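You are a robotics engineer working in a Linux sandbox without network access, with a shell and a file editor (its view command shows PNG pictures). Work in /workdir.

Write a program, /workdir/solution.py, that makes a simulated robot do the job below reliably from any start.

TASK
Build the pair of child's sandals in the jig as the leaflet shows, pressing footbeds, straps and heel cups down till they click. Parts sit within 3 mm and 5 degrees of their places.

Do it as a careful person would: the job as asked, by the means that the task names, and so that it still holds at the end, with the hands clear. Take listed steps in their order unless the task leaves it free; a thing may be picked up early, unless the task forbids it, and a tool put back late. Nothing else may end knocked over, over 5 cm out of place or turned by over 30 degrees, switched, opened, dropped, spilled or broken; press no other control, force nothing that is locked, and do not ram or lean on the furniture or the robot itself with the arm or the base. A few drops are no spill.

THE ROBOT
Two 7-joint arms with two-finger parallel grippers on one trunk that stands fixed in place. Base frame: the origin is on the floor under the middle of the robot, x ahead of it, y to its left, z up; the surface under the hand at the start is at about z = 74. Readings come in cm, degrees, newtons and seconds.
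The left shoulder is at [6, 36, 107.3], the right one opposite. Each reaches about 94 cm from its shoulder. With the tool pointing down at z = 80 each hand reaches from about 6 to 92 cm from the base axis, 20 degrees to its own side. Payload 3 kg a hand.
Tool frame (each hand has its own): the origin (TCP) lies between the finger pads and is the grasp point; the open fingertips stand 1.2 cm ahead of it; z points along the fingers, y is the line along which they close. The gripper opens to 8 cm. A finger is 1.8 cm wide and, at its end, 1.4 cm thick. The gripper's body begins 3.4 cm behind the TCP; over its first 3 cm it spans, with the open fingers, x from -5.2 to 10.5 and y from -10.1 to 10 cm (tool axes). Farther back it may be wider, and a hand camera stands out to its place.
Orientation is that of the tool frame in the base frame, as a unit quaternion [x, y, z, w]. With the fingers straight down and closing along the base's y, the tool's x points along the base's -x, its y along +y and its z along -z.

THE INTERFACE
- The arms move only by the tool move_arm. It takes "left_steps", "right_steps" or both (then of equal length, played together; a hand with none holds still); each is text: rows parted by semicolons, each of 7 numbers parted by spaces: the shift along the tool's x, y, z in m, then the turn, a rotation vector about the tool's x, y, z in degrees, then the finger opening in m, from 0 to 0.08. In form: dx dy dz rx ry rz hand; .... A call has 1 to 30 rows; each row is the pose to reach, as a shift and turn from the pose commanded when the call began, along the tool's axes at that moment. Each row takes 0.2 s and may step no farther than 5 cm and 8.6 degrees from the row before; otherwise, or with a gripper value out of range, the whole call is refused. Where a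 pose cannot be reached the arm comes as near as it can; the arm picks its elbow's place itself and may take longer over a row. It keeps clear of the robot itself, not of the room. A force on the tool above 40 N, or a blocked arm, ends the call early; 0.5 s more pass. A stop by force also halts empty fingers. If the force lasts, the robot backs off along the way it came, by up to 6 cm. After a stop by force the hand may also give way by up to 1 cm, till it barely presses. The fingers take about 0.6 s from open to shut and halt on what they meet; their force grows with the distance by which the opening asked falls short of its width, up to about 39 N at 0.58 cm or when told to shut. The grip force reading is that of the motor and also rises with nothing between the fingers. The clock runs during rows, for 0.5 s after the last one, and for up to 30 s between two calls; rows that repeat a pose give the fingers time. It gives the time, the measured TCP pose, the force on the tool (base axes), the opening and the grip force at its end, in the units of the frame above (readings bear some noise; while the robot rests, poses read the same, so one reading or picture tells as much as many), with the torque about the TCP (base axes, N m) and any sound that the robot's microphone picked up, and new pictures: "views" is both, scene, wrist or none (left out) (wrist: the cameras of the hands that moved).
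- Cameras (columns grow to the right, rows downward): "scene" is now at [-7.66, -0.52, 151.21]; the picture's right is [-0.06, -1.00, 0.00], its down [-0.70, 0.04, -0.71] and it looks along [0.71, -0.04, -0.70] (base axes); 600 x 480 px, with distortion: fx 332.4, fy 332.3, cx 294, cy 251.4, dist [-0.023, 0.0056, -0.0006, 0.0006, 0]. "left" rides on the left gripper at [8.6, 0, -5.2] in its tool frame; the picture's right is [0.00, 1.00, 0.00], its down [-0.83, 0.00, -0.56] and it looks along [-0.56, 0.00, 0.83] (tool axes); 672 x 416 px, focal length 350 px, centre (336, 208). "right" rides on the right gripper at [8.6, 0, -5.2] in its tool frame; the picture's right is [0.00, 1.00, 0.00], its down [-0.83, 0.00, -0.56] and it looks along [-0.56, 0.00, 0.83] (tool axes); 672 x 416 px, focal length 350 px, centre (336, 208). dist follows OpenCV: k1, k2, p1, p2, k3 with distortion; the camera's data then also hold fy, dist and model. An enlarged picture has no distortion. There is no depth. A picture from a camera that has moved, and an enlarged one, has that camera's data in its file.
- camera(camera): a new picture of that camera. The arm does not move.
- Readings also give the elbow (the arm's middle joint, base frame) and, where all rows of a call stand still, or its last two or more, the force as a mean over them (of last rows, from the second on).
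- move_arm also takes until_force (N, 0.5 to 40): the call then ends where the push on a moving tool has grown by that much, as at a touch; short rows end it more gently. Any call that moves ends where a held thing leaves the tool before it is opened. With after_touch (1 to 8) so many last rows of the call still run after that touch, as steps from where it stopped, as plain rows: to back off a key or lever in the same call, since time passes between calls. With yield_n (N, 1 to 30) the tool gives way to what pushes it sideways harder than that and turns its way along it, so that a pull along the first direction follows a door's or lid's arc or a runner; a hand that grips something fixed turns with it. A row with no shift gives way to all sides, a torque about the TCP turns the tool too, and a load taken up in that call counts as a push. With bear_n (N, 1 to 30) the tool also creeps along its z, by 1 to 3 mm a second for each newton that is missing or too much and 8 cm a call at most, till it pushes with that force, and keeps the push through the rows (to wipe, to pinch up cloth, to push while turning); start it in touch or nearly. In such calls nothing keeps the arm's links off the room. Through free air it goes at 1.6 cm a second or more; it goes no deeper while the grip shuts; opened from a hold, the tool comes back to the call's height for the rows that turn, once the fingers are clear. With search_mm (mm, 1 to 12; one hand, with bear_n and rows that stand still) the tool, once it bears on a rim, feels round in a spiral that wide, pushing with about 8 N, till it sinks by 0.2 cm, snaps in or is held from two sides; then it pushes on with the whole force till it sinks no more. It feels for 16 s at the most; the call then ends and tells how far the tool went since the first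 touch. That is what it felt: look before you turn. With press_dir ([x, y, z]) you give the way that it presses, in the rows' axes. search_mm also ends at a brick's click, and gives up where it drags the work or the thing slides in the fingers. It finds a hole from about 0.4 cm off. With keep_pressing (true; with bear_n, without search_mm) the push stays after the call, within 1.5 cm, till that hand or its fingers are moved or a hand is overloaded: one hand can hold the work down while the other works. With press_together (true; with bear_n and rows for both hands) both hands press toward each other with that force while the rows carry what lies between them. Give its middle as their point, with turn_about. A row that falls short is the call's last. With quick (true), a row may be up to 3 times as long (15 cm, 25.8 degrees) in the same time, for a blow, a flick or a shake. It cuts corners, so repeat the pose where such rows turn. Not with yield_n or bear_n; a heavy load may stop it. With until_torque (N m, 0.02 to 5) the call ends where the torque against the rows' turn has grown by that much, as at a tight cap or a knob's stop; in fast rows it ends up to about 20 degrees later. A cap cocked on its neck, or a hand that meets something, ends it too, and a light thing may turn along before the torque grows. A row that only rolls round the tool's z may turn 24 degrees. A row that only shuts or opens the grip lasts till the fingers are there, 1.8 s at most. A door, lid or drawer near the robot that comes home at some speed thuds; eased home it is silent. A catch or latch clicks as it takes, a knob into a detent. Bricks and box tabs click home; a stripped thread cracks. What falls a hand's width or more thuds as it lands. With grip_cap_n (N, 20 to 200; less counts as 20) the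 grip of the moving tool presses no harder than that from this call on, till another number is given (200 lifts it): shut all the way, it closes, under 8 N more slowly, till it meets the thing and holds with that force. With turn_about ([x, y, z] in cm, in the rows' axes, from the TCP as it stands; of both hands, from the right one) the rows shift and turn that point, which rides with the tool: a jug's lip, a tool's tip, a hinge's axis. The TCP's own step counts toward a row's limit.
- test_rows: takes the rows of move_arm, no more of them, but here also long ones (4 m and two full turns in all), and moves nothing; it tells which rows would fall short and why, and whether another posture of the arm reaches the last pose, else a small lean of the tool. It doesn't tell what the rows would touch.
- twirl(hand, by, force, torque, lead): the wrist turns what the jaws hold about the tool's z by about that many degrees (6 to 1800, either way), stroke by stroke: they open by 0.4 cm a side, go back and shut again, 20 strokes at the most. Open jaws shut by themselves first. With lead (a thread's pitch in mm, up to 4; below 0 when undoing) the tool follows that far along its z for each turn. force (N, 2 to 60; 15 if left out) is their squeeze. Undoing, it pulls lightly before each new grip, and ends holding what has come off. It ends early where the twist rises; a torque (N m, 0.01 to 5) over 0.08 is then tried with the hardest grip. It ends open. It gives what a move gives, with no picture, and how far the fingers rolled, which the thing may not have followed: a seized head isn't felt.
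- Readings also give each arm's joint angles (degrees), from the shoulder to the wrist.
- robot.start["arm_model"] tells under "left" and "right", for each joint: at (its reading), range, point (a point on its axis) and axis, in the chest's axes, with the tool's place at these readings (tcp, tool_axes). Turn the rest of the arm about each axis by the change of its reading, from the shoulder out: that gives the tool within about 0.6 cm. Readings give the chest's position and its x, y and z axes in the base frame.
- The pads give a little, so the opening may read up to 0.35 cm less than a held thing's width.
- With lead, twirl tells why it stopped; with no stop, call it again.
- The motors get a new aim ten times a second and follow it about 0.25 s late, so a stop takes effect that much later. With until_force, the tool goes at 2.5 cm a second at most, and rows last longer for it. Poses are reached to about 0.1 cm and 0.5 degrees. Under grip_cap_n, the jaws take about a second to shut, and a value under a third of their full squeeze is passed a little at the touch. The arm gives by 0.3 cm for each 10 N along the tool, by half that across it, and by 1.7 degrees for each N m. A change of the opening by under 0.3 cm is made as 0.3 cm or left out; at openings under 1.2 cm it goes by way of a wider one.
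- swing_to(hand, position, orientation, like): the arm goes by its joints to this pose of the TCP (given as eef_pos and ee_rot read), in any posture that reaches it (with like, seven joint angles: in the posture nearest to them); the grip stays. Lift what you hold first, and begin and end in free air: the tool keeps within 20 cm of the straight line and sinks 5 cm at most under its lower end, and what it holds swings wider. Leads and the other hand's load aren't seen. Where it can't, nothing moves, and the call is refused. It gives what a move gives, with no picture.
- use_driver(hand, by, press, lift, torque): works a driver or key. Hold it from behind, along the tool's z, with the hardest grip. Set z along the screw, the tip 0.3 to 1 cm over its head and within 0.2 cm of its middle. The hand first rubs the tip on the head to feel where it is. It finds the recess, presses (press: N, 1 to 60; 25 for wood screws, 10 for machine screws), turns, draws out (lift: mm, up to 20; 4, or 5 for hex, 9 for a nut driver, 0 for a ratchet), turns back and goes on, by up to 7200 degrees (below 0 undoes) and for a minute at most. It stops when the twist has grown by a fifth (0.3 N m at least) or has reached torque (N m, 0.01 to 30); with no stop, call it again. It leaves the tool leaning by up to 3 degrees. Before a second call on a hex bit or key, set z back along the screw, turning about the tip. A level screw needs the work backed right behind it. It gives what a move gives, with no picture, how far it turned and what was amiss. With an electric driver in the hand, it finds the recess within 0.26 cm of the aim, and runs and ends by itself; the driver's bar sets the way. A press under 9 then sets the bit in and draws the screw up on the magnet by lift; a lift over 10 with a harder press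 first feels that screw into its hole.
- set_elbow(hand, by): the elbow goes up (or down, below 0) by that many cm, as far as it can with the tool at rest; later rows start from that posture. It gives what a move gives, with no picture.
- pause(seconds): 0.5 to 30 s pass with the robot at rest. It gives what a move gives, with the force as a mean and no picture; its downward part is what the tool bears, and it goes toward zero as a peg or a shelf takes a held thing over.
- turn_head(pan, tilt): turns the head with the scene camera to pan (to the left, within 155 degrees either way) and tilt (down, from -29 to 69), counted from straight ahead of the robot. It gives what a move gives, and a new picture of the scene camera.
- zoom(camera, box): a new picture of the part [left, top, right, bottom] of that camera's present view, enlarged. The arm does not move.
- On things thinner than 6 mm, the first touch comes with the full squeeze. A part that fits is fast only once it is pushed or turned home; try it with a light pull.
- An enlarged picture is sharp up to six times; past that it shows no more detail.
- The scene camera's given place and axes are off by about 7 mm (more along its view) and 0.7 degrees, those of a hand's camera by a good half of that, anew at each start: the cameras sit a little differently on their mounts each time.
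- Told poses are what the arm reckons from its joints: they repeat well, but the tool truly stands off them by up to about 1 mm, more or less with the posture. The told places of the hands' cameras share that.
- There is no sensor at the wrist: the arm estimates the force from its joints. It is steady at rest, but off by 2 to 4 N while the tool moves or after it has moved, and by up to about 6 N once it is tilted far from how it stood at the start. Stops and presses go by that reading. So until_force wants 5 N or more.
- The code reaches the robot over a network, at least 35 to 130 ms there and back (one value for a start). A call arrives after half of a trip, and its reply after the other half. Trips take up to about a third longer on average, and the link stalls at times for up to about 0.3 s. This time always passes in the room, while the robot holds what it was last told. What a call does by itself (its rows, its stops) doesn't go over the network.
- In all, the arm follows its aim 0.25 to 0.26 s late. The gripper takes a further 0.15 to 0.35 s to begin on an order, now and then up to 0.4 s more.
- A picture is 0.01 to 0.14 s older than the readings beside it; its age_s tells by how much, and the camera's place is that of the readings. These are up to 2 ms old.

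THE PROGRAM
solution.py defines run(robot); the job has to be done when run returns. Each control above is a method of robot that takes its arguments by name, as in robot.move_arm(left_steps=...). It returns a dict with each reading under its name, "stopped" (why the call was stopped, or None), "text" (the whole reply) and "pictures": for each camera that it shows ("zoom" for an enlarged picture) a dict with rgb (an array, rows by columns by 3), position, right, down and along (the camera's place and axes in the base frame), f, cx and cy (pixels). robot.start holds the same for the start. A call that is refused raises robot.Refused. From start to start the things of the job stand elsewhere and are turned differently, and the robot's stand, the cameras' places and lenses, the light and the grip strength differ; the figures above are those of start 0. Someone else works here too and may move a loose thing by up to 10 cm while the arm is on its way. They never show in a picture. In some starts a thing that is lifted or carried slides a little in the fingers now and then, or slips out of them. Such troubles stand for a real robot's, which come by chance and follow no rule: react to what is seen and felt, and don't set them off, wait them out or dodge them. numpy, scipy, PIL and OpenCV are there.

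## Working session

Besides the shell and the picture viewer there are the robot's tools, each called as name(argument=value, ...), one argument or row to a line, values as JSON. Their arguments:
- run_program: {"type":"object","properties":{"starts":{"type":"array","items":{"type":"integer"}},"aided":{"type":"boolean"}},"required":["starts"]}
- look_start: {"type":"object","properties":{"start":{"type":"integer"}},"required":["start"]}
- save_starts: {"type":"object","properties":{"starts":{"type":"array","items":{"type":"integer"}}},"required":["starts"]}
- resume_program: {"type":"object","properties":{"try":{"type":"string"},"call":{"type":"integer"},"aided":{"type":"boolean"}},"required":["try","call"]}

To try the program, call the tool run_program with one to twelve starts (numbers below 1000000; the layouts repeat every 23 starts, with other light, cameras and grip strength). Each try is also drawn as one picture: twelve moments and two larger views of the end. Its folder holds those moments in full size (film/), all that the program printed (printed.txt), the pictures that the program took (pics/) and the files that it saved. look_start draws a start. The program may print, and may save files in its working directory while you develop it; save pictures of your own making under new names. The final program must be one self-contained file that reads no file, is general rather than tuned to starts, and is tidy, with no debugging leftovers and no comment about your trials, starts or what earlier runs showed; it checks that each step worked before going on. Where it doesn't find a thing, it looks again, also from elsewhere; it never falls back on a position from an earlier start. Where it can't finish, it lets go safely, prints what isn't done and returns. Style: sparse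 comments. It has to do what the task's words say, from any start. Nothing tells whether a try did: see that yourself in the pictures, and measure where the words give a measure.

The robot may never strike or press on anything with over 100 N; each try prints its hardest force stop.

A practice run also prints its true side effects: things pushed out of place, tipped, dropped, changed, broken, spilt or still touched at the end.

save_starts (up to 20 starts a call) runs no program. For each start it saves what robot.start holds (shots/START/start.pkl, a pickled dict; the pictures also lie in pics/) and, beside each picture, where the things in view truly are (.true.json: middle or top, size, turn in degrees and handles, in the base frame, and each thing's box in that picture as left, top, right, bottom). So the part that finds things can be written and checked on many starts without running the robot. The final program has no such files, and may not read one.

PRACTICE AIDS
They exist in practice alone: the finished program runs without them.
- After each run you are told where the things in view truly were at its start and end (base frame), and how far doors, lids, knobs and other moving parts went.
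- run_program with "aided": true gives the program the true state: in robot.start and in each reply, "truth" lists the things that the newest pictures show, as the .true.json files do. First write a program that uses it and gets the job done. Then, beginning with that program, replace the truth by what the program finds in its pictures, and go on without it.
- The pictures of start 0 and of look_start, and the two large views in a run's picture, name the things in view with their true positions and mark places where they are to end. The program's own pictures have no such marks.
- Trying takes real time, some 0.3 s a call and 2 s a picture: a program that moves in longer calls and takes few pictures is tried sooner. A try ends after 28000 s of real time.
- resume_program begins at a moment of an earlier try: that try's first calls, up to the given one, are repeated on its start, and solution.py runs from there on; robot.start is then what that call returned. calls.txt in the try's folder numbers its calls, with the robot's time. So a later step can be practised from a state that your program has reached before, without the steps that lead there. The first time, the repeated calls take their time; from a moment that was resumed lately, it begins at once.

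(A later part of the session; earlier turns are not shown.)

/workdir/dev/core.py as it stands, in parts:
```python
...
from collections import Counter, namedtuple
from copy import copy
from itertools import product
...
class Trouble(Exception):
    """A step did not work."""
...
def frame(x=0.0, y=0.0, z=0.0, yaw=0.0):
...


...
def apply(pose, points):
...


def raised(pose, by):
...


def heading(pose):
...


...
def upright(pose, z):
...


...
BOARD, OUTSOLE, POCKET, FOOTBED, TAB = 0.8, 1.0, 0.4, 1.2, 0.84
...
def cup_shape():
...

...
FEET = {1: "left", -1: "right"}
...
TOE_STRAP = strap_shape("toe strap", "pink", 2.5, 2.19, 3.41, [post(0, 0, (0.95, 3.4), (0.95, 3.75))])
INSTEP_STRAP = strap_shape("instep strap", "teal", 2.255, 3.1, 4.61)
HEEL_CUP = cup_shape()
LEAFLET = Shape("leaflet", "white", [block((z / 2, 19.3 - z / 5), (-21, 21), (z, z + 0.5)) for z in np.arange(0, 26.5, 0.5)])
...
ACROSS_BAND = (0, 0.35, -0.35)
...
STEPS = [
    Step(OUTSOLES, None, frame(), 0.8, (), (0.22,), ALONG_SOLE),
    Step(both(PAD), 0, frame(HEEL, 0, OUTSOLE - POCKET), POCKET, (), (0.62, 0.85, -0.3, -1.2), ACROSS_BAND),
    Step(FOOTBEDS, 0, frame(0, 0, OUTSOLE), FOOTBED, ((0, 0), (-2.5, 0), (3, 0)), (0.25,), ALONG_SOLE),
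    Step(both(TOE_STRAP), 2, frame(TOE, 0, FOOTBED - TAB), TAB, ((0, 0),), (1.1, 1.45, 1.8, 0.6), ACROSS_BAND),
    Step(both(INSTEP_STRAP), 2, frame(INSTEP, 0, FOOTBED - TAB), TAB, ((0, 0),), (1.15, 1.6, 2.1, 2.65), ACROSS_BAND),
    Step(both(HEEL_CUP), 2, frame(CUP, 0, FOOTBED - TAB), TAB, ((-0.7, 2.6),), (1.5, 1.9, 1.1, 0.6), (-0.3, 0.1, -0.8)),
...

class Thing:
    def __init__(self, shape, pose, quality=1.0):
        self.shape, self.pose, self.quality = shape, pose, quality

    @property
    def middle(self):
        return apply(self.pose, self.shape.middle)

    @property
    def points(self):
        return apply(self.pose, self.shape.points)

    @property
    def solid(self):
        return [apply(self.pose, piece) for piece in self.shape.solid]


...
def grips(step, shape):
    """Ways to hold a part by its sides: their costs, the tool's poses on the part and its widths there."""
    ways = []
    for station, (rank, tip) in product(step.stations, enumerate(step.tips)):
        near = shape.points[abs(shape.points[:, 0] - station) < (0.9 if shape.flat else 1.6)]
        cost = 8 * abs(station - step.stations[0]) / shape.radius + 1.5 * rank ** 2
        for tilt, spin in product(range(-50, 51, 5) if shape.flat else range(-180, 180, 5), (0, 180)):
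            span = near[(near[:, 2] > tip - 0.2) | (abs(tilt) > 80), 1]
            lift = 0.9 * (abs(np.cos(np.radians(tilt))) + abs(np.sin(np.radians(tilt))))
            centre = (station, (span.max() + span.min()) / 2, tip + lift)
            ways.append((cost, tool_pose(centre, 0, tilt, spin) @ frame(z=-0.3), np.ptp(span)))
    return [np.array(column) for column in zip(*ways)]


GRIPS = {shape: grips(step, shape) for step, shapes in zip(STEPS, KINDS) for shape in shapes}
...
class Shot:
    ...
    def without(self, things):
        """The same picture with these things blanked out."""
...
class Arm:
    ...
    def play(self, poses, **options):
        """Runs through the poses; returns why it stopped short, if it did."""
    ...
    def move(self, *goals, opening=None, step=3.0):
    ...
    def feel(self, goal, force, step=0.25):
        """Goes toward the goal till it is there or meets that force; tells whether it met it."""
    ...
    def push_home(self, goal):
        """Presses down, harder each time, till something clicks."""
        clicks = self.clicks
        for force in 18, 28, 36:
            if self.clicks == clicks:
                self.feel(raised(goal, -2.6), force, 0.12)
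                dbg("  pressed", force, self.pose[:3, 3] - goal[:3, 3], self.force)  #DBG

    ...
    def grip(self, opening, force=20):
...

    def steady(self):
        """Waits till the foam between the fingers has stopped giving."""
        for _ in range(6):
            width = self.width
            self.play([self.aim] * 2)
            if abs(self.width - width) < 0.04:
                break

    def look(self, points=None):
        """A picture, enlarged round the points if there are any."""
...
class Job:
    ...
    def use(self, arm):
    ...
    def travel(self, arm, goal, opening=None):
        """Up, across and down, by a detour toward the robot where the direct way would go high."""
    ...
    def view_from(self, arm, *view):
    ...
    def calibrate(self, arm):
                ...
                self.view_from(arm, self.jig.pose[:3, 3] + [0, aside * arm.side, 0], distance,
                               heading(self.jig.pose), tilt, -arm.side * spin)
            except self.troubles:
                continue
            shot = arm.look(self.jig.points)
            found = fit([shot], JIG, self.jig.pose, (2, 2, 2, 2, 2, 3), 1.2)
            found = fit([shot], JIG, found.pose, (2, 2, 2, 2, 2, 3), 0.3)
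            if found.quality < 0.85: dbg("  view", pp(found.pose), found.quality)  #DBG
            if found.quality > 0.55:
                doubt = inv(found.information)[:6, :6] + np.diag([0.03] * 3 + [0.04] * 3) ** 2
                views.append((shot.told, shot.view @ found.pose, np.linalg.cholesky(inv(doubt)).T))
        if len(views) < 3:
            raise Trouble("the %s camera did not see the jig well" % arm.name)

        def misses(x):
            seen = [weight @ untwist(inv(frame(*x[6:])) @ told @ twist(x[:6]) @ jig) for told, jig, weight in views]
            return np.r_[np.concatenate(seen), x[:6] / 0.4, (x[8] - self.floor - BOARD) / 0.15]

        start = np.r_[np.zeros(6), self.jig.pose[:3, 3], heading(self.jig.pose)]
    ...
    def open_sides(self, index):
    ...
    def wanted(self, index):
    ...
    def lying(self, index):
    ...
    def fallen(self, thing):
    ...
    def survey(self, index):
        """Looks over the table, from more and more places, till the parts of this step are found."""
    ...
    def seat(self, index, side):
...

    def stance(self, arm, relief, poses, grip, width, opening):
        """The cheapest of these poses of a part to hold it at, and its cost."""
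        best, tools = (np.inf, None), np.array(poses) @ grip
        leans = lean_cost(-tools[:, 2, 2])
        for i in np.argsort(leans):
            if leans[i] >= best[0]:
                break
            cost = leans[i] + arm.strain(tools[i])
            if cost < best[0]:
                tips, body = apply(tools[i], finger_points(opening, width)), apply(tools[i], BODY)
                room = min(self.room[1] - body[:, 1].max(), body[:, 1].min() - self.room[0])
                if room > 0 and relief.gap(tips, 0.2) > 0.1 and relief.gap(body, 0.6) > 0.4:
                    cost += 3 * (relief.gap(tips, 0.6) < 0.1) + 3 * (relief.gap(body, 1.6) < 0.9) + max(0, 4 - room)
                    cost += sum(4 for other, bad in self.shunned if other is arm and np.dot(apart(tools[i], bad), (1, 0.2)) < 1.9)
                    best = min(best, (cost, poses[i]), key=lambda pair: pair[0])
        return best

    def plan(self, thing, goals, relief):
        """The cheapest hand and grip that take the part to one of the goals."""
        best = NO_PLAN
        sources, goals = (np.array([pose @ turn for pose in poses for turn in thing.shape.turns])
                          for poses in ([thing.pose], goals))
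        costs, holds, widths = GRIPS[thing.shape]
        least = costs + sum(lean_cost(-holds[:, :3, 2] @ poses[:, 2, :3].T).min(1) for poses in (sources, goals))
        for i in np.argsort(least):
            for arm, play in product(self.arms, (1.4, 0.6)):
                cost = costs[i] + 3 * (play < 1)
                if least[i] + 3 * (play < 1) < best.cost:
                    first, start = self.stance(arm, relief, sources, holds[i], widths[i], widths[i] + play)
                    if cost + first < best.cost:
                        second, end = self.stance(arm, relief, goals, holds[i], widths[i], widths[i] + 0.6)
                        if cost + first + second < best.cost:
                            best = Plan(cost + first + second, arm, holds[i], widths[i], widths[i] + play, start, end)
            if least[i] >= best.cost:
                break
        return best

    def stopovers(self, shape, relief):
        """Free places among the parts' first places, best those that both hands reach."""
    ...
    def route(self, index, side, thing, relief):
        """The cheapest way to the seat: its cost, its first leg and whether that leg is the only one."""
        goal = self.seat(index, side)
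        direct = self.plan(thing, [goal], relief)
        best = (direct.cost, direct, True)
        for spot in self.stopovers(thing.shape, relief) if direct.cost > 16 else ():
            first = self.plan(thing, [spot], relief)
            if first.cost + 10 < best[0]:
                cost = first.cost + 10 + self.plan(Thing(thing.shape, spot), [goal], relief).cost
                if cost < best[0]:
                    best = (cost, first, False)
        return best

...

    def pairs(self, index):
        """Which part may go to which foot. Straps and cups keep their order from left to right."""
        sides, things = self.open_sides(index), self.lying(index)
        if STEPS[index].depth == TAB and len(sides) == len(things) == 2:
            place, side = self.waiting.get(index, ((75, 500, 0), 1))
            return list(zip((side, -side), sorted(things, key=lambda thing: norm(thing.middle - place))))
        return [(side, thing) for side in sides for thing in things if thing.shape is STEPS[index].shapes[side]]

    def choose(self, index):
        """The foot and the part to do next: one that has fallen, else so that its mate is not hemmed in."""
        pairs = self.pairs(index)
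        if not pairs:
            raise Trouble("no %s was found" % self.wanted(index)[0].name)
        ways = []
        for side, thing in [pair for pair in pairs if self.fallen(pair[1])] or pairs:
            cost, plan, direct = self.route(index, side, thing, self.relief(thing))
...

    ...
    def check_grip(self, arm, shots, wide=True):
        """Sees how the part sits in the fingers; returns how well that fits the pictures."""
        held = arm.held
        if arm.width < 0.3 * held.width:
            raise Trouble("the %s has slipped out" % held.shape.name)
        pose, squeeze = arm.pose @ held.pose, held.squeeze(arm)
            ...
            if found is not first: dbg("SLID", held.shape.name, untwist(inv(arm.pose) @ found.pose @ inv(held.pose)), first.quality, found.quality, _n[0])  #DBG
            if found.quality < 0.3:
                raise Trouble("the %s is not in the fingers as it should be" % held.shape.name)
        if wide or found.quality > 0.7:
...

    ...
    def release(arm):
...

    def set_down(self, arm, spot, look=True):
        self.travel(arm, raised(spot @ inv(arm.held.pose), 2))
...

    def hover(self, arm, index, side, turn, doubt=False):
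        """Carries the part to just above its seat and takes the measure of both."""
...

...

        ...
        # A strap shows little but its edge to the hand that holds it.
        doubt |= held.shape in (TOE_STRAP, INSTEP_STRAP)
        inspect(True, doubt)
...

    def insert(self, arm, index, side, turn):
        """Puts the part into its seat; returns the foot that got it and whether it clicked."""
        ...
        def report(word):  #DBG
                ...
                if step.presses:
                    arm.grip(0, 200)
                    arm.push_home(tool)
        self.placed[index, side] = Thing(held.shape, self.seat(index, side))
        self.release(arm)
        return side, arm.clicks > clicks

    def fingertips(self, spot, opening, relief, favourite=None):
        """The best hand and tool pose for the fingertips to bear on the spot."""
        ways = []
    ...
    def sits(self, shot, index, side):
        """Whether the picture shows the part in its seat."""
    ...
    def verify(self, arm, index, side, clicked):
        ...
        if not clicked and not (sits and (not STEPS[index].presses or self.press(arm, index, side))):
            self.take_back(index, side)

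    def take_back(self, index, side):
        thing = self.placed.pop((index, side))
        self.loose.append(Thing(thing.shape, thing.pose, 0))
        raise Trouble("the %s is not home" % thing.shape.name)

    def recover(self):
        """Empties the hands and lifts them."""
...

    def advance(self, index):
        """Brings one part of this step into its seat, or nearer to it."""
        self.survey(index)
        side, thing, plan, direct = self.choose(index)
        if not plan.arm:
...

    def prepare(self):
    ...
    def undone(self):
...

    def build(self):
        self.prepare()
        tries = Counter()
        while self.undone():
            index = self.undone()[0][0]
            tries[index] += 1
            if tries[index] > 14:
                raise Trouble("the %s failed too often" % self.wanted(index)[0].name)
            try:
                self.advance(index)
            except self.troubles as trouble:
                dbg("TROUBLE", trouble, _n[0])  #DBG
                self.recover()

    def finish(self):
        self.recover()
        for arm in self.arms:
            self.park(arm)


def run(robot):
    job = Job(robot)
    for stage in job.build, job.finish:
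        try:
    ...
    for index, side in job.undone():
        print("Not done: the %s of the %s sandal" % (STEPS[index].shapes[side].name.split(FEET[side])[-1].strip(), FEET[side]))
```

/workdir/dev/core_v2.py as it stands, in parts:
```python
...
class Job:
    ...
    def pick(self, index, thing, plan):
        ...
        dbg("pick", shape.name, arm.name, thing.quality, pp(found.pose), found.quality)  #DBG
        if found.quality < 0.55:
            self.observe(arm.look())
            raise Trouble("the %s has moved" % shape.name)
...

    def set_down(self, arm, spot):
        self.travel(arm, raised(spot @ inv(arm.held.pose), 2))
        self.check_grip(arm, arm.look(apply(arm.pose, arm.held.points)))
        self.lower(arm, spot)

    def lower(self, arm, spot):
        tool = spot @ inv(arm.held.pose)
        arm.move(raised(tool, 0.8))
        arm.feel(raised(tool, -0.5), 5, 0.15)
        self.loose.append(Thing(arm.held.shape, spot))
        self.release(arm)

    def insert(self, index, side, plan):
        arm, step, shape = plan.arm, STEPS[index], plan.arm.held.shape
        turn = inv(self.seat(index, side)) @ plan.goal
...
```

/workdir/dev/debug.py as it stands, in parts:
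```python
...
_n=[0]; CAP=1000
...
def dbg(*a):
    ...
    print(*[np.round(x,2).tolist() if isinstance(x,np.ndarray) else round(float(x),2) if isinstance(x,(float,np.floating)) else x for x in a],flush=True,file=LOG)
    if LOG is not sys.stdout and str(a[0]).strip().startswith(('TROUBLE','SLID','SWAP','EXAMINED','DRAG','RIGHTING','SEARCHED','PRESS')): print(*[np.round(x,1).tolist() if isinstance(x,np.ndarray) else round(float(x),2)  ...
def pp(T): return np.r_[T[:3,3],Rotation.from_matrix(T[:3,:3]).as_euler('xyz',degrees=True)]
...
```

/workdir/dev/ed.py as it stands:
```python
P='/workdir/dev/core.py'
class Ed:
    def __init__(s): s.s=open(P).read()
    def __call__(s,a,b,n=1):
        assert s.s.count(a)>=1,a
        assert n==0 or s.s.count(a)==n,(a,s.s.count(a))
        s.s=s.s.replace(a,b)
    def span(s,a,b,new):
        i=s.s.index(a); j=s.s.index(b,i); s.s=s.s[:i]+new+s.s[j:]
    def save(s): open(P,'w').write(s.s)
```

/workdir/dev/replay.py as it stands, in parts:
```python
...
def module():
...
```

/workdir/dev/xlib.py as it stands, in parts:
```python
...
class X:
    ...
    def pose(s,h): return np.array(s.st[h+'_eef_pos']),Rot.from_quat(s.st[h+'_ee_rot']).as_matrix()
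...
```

View /workdir/runs/018_start4/film.png

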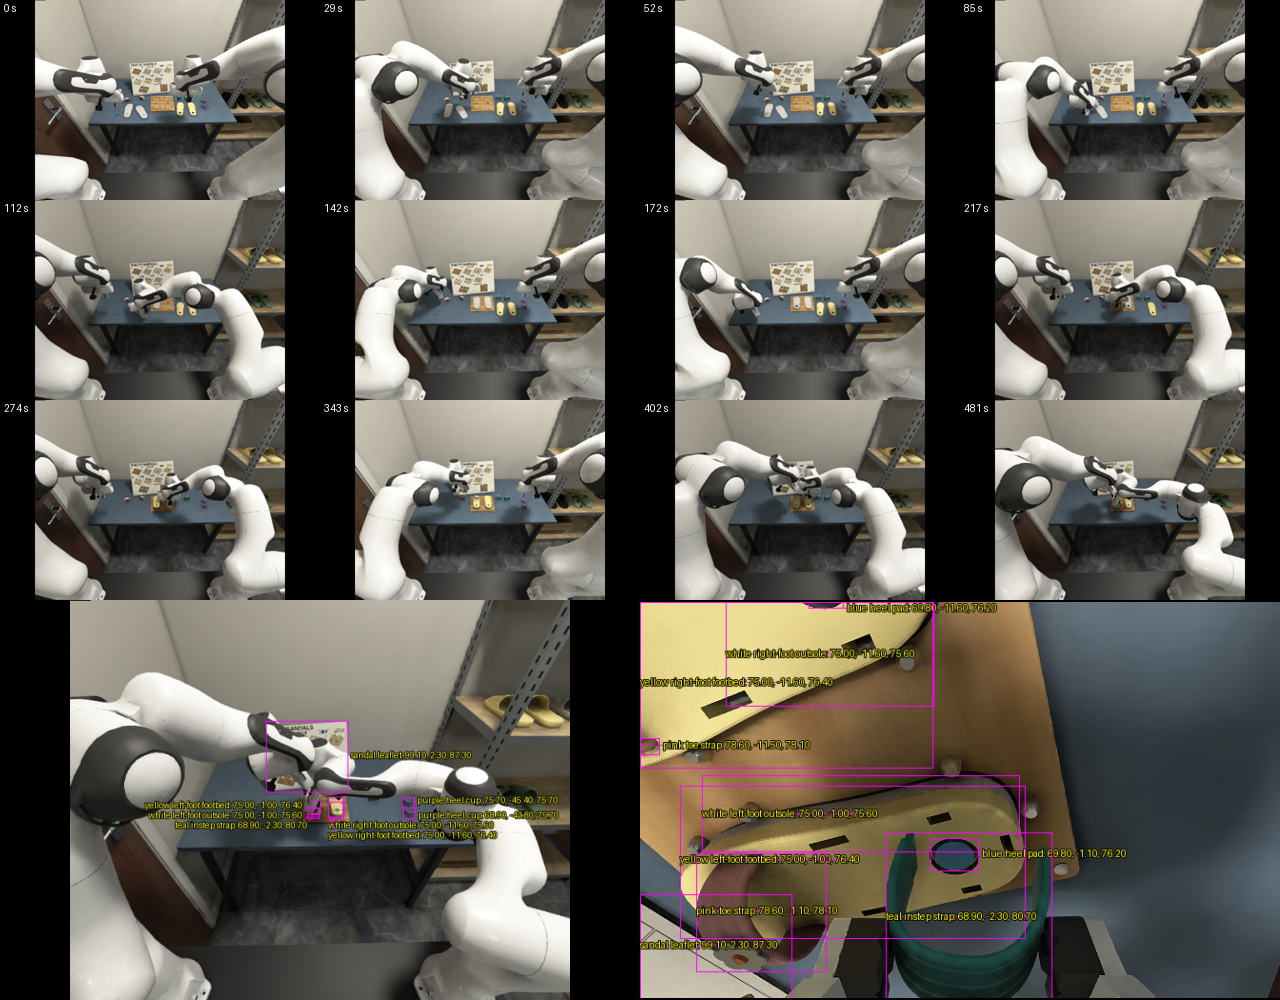

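```bash
cd /workdir && sed -n 62,77p runs/018_start4/log.txt | sed 's/, / /g'| cut -c1-130; for r in 018_start3 018_start5 018_start6; do echo $r; grep -B9 -A3 SEARCHED runs/$r/log.txt | grep -E "grip|  in |went|SEARCHED|pressed|--" | sed 's/, / /g' | cut -c1-100; done; grep -B3 -A3 "heel pad does not" runs/018_start6/log.txt | cut -c1-150; python3 dev/show.py 3 500 018_start6 88 90 r94 r96 r98 018_start4 280
```

```text
PLAN left footbed 1 4.84 True right [-5.5 1.45 0.0 180.0] 6.8 128
pick left footbed right [67.25 -21.73 73.96 0.01 0.13 -11.18] 0.98
  gripped [-0.04 0.0 0.06 0.02 0.29 -0.12] 0.98 4.65 -0.0
  grip 1 [0.03 0.02 0.04 -0.03 0.11 -0.17] 0.96 21.02 4.65 -0.0 142
  base left outsole [-0.05 -0.03 -0.01 -0.01 0.02 -0.06] 0.97
  grip 1 [-0.05 0.01 -0.06 0.02 0.14 0.16] 0.98 24.56 5.35 -0.0 145
     [148] stopped in row 14 (right hand): force
  in [0.03 0.08 0.08 0.12 0.08 -0.19] [-0.3 1.1 0.7]
     [150] stopped in row 10 (right hand): force
  pressed 18 [0.04 0.09 0.1] [-0.9 0.6 0.7]
     [151] stopped in row 16 (right hand): force
  pressed 28 [0.16 0.13 -0.15] [0.4 0.6 1.9]
     [152] heard: snap | stops so far: 1 the hardest at 41 N | stopped in row 17 (right hand): the force on the tool passed its li
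  pressed 36 [0.16 0.14 -0.24] [-3.0 0.3 3.6]
     [153] stops so far: 1 the hardest at 41 N
     [154] stops so far: 1 the hardest at 41 N
018_start3
  grip 2 [0.15 -0.01 -0.04 -0.33 -7.83 -0.1] 0.96 11.0 4.7 0.01 254
  grip 1 [0.0 0.02 -0.02 0.03 -0.05 -0.29] 0.74 8.73 4.7 0.01 257
  grip 2 [0.02 -0.01 -0.02 0.01 -0.54 0.41] 0.88 14.56 4.7 0.01 259
  in [-0.04 0.05 0.78 0.12 0.06 -0.14] [-1.6 0.2 -0.1]
     [264] the right tool went since the first touch: [-0.15 0.1 -0.63] | stopped in row 2 (right ha
  SEARCHED [-0.12 0.15 0.13 -0.3 -0.95 -0.88] [1.4 0.6 1.9]
  pressed 18 [0.07 0.01 0.15] [-0.3 1.0 1.2]
--
  grip 1 [0.01 -0.02 0.04 -0.07 -0.54 -0.12] 0.99 14.09 4.45 0.01 320
  grip 1 [0.01 0.02 0.01 -0.03 -0.05 0.03] 0.99 13.3 4.45 0.01 323
  in [0.0 0.04 0.65 -0.08 -0.18 0.07] [-3.2 0.9 -0.4]
     [327] the right tool went since the first touch: [-0.02 -0.21 0.02] | stopped in row 2 (right h
  SEARCHED [0.03 -0.1 0.18 0.99 -1.28 0.46] [-0.7 2.0 1.0]
  pressed 18 [-0.03 0.05 0.07] [-0.2 -0.3 2.5]
018_start5
  gripped [0.06 0.01 0.01 -0.36 0.08 -0.09] 0.97 4.99 -0.03
  grip 1 [-0.01 -0.0 0.01 0.02 0.06 -0.03] 0.93 37.0 4.99 -0.0 156
  grip 1 [0.02 0.05 -0.01 0.0 -0.08 0.26] 0.29 12.5 5.74 -0.02 160
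  grip 2 [-0.35 0.05 0.01 0.4 1.33 0.44] 0.98 65.5 5.74 -0.01 163
  in [-0.04 -0.03 0.89 0.29 0.1 -0.26] [-2.0 -0.7 1.2]
     [168] the right tool went since the first touch: [-0.18 0.01 -0.83] | heard: snap | stopped in 
  SEARCHED [-0.17 0.01 0.03 -0.18 -0.48 0.31] [-1.6 1.1 1.5]
018_start6
  grip 2 [0.03 0.01 0.15 0.31 -10.2 -0.34] 0.97 13.22 4.69 0.01 334
  grip 1 [0.01 -0.01 -0.0 -0.16 0.22 0.39] 0.9 9.05 4.69 0.01 337
  grip 2 [0.0 0.02 -0.06 0.47 0.49 0.48] 0.92 17.24 4.69 0.01 339
  in [0.04 0.04 0.61 -0.3 0.16 -0.1] [0.7 2.3 0.2]
     [344] the right tool went since the first touch: [-0.33 -0.18 0.01]
  SEARCHED [-0.19 -0.14 0.15 0.59 -0.89 -0.44] [11.1 4.3 6.9]
  pressed 18 [0.08 0.04 0.0] [-0.2 2.0 3.8]
--
  grip 1 [-0.02 0.0 -0.02 -0.06 -0.05 0.02] 0.99 13.49 4.49 -0.0 368
  grip 1 [0.03 -0.01 0.03 -0.05 -0.15 0.04] 0.98 13.92 4.49 -0.0 371
  in [-0.01 0.1 0.55 0.11 0.04 -0.01] [0.8 1.3 1.5]
     [375] the right tool went since the first touch: [-0.08 -0.21 -0.1] | heard: snap | stopped in 
  SEARCHED [-0.03 -0.15 -0.03 1.22 -1.48 0.04] [0.7 1.7 1.9]
sits right outsole -1 [0.05, 0.03, -0.07, -0.13, 0.18, 0.22] 0.93
PLAN heel pad 1 0.02 True left [0.0, 1.82, 0.0, -0.0] 3.4 85
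pick heel pad left [77.38, 35.82, 73.96, 0.0, 0.0, 4.16] 0.0
TROUBLE the heel pad does not lie as it seemed to 90
EXAMINED heel pad [77.38, 35.82, 74.76] 0 98
PLAN heel pad 1 0.02 True left [0.0, 1.82, 0.0, 180.0] 3.4 100
pick heel pad left [70.61, 41.44, 74.06, -0.02, -0.02, 0.39] 0.99
no /workdir/runs/018_start6/dbg/090.jpg
no /tmp/6_r94.png
```

View /tmp/m.png

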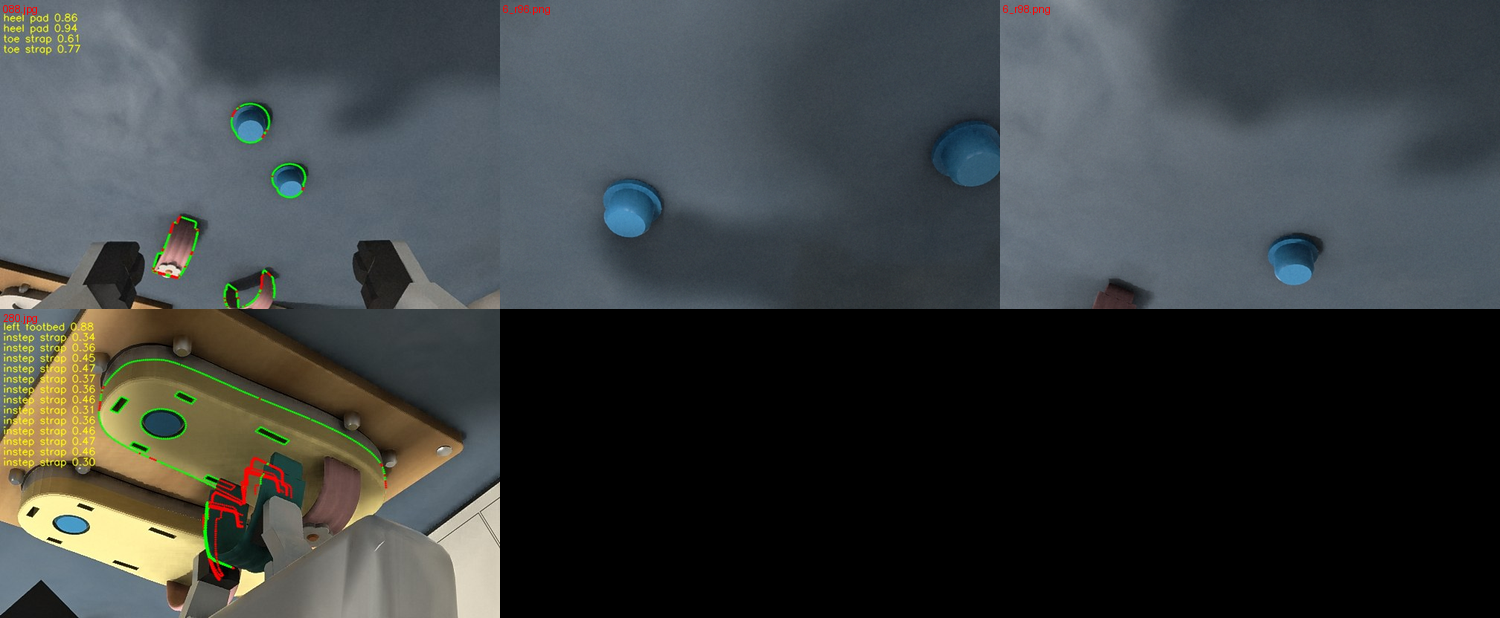

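```bash
cd /workdir && ls runs/018_start6; grep -h "calibrated" runs/014_start*/log.txt runs/016*/log.txt runs/018*/log.txt | awk '{print $2,$10,$11,$12,$13}' | paste - - ; grep -E "base right|sits right|PLAN.* -1 " runs/016_start2/log.txt | sed 's/, / /g' | cut -c1-80; OVER=0 python3 - <<'E'
import sys; sys.path.insert(0,'/workdir/dev')
import replay,numpy as np,cv2
g=replay.module()
o=g['sole_outline'](1).astype('f4'); P=np.array(g['PINS'])
print([round(-cv2.pointPolygonTest(o,tuple(map(float,p)),True)-0.4,2) for p in P])
E
```

```text
calls.txt
dbg
film
film.png
log.txt
pics
printed.txt
rec.pkl
solution.py
right 73.76, -3.96, 74.81, 1.35]	left 73.77, -4.05, 74.79, 1.17]
right 74.3, -7.53, 74.81, -0.0]	left 74.33, -7.5, 74.81, -0.04]
right 75.07, 0.31, 74.83, 4.13]	left 74.98, 0.25, 74.84, 4.01]
right 74.3, -7.53, 74.81, -0.01]	left 74.34, -7.51, 74.78, 0.04]
right 75.37, -1.17, 74.86, 5.21]	left 75.37, -1.18, 74.78, 5.2]
right 74.38, 3.25, 74.76, 6.39]	left 74.4, 3.23, 74.77, 6.2]
right 74.89, -6.3, 74.75, 0.14]	left 74.89, -6.26, 74.8, 0.16]
right 73.68, -4.98, 74.81, 0.45]	left 73.76, -5.0, 74.83, 0.37]
right 73.7, -2.11, 74.66, 3.19]	left 73.84, -2.2, 74.85, 3.07]
PLAN right outsole -1 2.79 True right [-3.5 1.42 0.0 180.0] 6.94 76
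sits right outsole -1 [-0.1 0.0 0.07 -0.02 0.07 0.42] 0.95
PLAN heel pad -1 0.4 True left [0.03 1.89 5.0 -0.0] 3.4 116
  base right outsole [0.0 0.01 -0.06 0.05 -0.01 -0.01] 0.99
  base right outsole [-0.01 -0.02 -0.06 0.06 -0.0 0.04] 0.94
  base right outsole [0.01 0.02 -0.05 0.06 -0.01 0.1] 0.99
PLAN right footbed -1 0.66 True right [-1.5 1.45 0.0 180.0] 7.23 157
PLAN right footbed -1 0.68 True right [-1.5 1.45 0.0 180.0] 7.23 170
  base right outsole [0.01 -0.0 0.03 0.03 -0.0 0.02] 0.95
sits right footbed -1 [0.0 0.0 0.04 -0.02 -0.03 0.16] 0.93
PLAN toe strap -1 12.22 True left [0.48 2.57 25.0 0.0] 6.62 195
  base right footbed [-0.03 -0.01 -0.06 -0.0 -0.05 -0.04] 0.96
  base right footbed [0.01 0.02 -0.04 -0.0 -0.0 0.0] 0.99
  base right footbed [0.14 -0.04 -0.06 0.0 0.04 -0.3] 1.0
PLAN instep strap -1 2.93 True right [0.08 2.54 15.0 0.0] 6.13 277
  base right footbed [0.0 0.01 0.04 0.01 -0.02 0.03] 0.98
  base right footbed [0.02 -0.01 0.02 0.01 -0.08 0.03] 0.96
  base right footbed [0.05 -0.0 -0.0 0.01 0.01 -0.18] 0.99
PLAN heel cup -1 0.46 True right [0.1 2.5 0.0 180.0] 5.88 323
  base right footbed [-0.02 0.01 0.02 -0.01 0.03 0.06] 0.92
  base right footbed [0.0 0.01 0.02 -0.0 0.04 0.02] 0.91
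  base right footbed [0.04 -0.01 0.04 -0.0 0.03 -0.11] 0.93
[0.15, 0.15, 0.06, 0.09, 0.1, 0.12, 0.09]
```

```bash
cd /workdir && python3 - <<'E'
import sys; sys.path.insert(0,'/workdir/dev')
from ed import Ed
e=Ed()
e('''    """Ways to hold a part by its sides: their costs, the tool's poses on the part and its widths there."""
''','''    """Ways to hold a part by its sides: cost, the tool's pose on it, its width there and whether the hold is firm."""
''')
e("@ frame(z=-0.3), np.ptp(span)))","@ frame(z=-0.3), np.ptp(span),\n                         shape not in STRAPS or tip < 1.5))")
e("HEEL_CUP = cup_shape()","STRAPS = (TOE_STRAP, INSTEP_STRAP)\nHEEL_CUP = cup_shape()")
e("doubt |= held.shape in (TOE_STRAP, INSTEP_STRAP)","doubt |= held.shape in STRAPS")
e("(1.15, 1.6, 2.1, 2.65), ACROSS_BAND)","(1.05, 1.4, 2.0, 2.65), ACROSS_BAND)")
e("    def plan(self, thing, goals, relief):","    def plan(self, thing, goals, relief, firmly=False):")
e('''        costs, holds, widths = GRIPS[thing.shape]
''','''        costs, holds, widths, firm = GRIPS[thing.shape]
        costs = np.where(firm | (not firmly), costs, np.inf)
''')
e("direct = self.plan(thing, [goal], relief)","direct = self.plan(thing, [goal], relief, True)")
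e("self.plan(Thing(thing.shape, spot), [goal], relief).cost","self.plan(Thing(thing.shape, spot), [goal], relief, True).cost")
e("for force in 18, 28, 36:","for force in 18, 27, 34:")
e.span("    def pairs(self, index):","    def choose(",'''    def pairs(self, index):
        """Which part may go to which foot. At first the left one gets the left strap and the near cup."""
        sides, things = self.open_sides(index), self.lying(index)
        if STEPS[index].depth == TAB and len(sides) == len(things) == 2:
            place, side = self.waiting.get(index, ((75, 500, 0) if things[0].shape in STRAPS else (-500, 0, 0), 1))
            return list(zip((side, -side), sorted(things, key=lambda thing: norm(thing.middle - place))))
        return [(side, thing) for side in sides for thing in things if thing.shape is STEPS[index].shapes[side]]

''')
e("            if found.quality < 0.3:\n                raise Trouble(\"the %s is not in the fingers","            if found.quality < 0.55:\n                raise Trouble(\"the %s is not in the fingers")
e.span("    def set_down(self","    def hover(",'''    def set_down(self, arm, spot):
        """Lowers the part till it meets the table."""
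        held = arm.held
        self.travel(arm, raised(spot @ inv(held.pose), 3.5))
        sure = self.check_grip(arm, [arm.look(apply(arm.pose, held.points))], False) > 0.7
        tool, thing = spot @ inv(held.pose), Thing(held.shape, spot)
        if sure:
            arm.move(raised(tool, 1.3))
        arm.feel(raised(tool, -0.9), 5, 0.15)
        thing.quality = float(not self.fallen(thing))
        self.loose.append(thing)
        self.release(arm)

''')
e('''                    arm.grip(0, 200)
                    arm.push_home(tool)
''','''                    arm.grip(0, 200)
                    arm.push_home(tool)
            if arm.clicks > clicks:
                # Pressing drags the sandal against the jig's pins.
                middle = self.home(index, side) @ turn @ inv(held.pose)
                arm.play([frame(*np.clip(middle[:2, 3] - arm.pose[:2, 3], -0.2, 0.2)) @ arm.aim] * 2)
                report("centred")  #DBG
''')
e('''    def stance(self''','''    def home(self, index, side):
        """The seat as it is with the sandal in the very middle of its place."""
        step = STEPS[index]
        return self.seat(index, side) if step.base is None else self.home(step.base, side) @ step.seat

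    def stance(self''')
e.span("    def recover(self):","    def advance(",'''    def put_aside(self, arm):
        held = arm.held
        self.use(arm)
        arm.move(raised(arm.pose, 2), step=1.5)
        relief, spot = self.relief(), None
        spots = [spot @ turn for spot in self.stopovers(held.shape, relief) for turn in held.shape.turns]
        if spots:
            spot = self.stance(arm, relief, spots, inv(held.pose), held.width, held.width + 0.6)[1]
        spot = held.source if spot is None else spot
        try:
            self.set_down(arm, spot)
        except self.troubles:
            self.shunned.append((arm, spot @ inv(held.pose)))
            raise

    def recover(self):
        """Empties the hands and lifts them."""
        for arm in self.arms:
            for _ in range(3):
                with suppress(*self.troubles):
                    if arm.holding():
                        self.put_aside(arm)
            with suppress(*self.troubles):
                if arm.holding():
                    arm.feel(raised(arm.aim, self.floor + 1.2 - arm.aim[2, 3]), 5)
                    self.release(arm)
                if arm.pose[2, 3] < self.floor + 12:
                    arm.move(raised(arm.pose, self.floor + 13 - arm.pose[2, 3]), step=1.5)
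            arm.held = None

    def review(self):
        """Looks over the jig; returns the keys of the parts that no view shows in their seats."""
        arm, amiss = self.arms[1], sorted(self.placed)
        self.use(arm)
        for yaw, tilt, spin in (0, 20, 180), (30, 0, 0), (-30, 0, 0):
            with suppress(*self.troubles):
                if amiss:
                    self.view_from(arm, self.jig.pose[:3, 3] + [0, 0, 2], 24, heading(self.jig.pose) + yaw, tilt, spin)
                    shot = arm.look(self.jig.points)
                    amiss = [key for key in amiss if not self.sits(shot, *key)]
        dbg("REVIEW", amiss)  #DBG
        return amiss

''')
e("from copy import copy","from contextlib import suppress\nfrom copy import copy")
e('''    def steady(self):''','''    def holding(self):
        return self.held is not None and self.width > 0.3 * self.held.width

    def steady(self):''')
e("        if arm.width < 0.3 * held.width:\n            raise","        if not arm.holding():\n            raise")
e("            if arm.width < 0.3 * held.width:\n","            if not arm.holding():\n")
e.save()
E
python3 dev/build.py; grep -n "def sits" -A32 dev/core.py | head -5; OVER=0 python3 dev/t_plan.py 4 0 1 12 19
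```

```text
1438:    def sits(self, shot, index, side):
1439-        """Whether the picture shows the part in its seat."""
1440-        step, thing = STEPS[index], self.placed[index, side]
1441-        shape = thing.shape if thing.shape.flat else thing.shape.above(step.depth)
1442-        shot = shot.without(self.above((index, side)))
4 [75. -6. -0.] [16.  7.] 4s ouL1 ouR1 paL0 paL1 foR5 foR1 toL4 toL2> toR1 inR10> inR1 inR2 cuR1 cuR1
0 [74. -4.  1.] [ 17. -13.] 2s ouL1 ouR1 paL0 paL0 foR1 foR1 toL22 toL15 inR1 inR6 cuR1 cuR3
1 [75. -8.  0.] [15. 11.] 3s ouL1 ouR1 paL0 paL2 foR7 foR1 toL2> toL5 toR1 inR14 inR6 cuR1 cuR1
12 [75.  1.  4.] [15. 10.] 4s ouL1 ouR2 paL0 paL1 foR2 foR1 toL9 toL1 inR22> inR1 inR2 cuR1 cuR1
19 [ 76. -13.  -4.] [13.  5.] 6s ouR2 ouR19 paL1 paL7 foR1 foR1 toL10> toL14 toR1 inR5 inR2 cuR4 cuR8
```

```bash
cd /workdir && python3 - <<'E'
import sys; sys.path.insert(0,'/workdir/dev')
from ed import Ed
e=Ed()
e.span("    def review(self):","    def advance(",'''    def review(self, keys):
        """Looks over the jig; returns those of these parts that no view shows in their seats."""
        arm = self.arms[1]
        for yaw, tilt, spin in (0, 20, 180), (30, 0, 0), (-30, 0, 0):
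            if keys:
                self.use(arm)
                self.view_from(arm, self.jig.pose[:3, 3] + [0, 0, 2], 24, heading(self.jig.pose) + yaw, tilt, spin)
                shot = arm.look(self.jig.points).without(self.loose)
                keys = [key for key in keys if not self.sits(shot, *key)]
        dbg("REVIEW", keys)  #DBG
        return keys

    def audit(self):
        """After a mishap, checks the parts that no footbed holds yet."""
        for index, side in self.review([key for key in sorted(self.placed) if (2, key[1]) not in self.placed]):
            for later in range(index, 2):
                if (later, side) in self.placed:
                    self.take_back(later, side)

''')
e('''            self.take_back(index, side)

    def take_back''','''            self.take_back(index, side)
            raise Trouble("the %s is not home" % thing.shape.name)

    def take_back''')
e('''thing.pose, 0))
        raise Trouble("the %s is not home" % thing.shape.name)
''','''thing.pose, 0))
''')
e('''        if found.quality > 0.55:
            base.pose = upright(found.pose, base.pose[2, 3])
''','''        if found.quality < 0.3:
            raise Trouble("the %s is not where it was" % base.shape.name)
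        if found.quality > 0.55:
            base.pose = upright(found.pose, base.pose[2, 3])
''')
e.span("    def build(self):","    def finish(",'''    def build(self):
        self.prepare()
        tries, mishap = Counter(), False
        while self.undone():
            index = self.undone()[0][0]
            tries[index] += 1
            if tries[index] > 14:
                raise Trouble("the %s failed too often" % self.wanted(index)[0].name)
            try:
                self.survey(index)
                if mishap:
                    mishap = False
                    self.audit()
                if index == self.undone()[0][0]:
                    self.advance(index)
            except self.troubles as trouble:
                dbg("TROUBLE", trouble, _n[0])  #DBG
                mishap = any(arm.held for arm in self.arms)
                self.recover()
        for index, side in self.review([key for key in sorted(self.placed) if STEPS[key[0]].presses]):
            print("Not seen in its seat at the end:", title(index, side))

''')
e('''        """Brings one part of this step into its seat, or nearer to it."""
        self.survey(index)
''','''        """Brings one part of this step into its seat, or nearer to it."""
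''')
e('''        print("Not done: the %s of the %s sandal" % (STEPS[index].shapes[side].name.split(FEET[side])[-1].strip(), FEET[side]))''','''        print("Not done:", title(index, side))''')
e('''class Thing:
''','''def title(index, side):
    return "the %s %s" % (FEET[side], STEPS[index].shapes[side].name.split(FEET[side] + " ")[-1])


class Thing:
''')
e.save()
E
sed -i "s/'SEARCHED','PRESS'))/'SEARCHED','PRESS','REVIEW','DROP'))/" dev/debug.py; python3 dev/build.py
```

```text
(no output)
```

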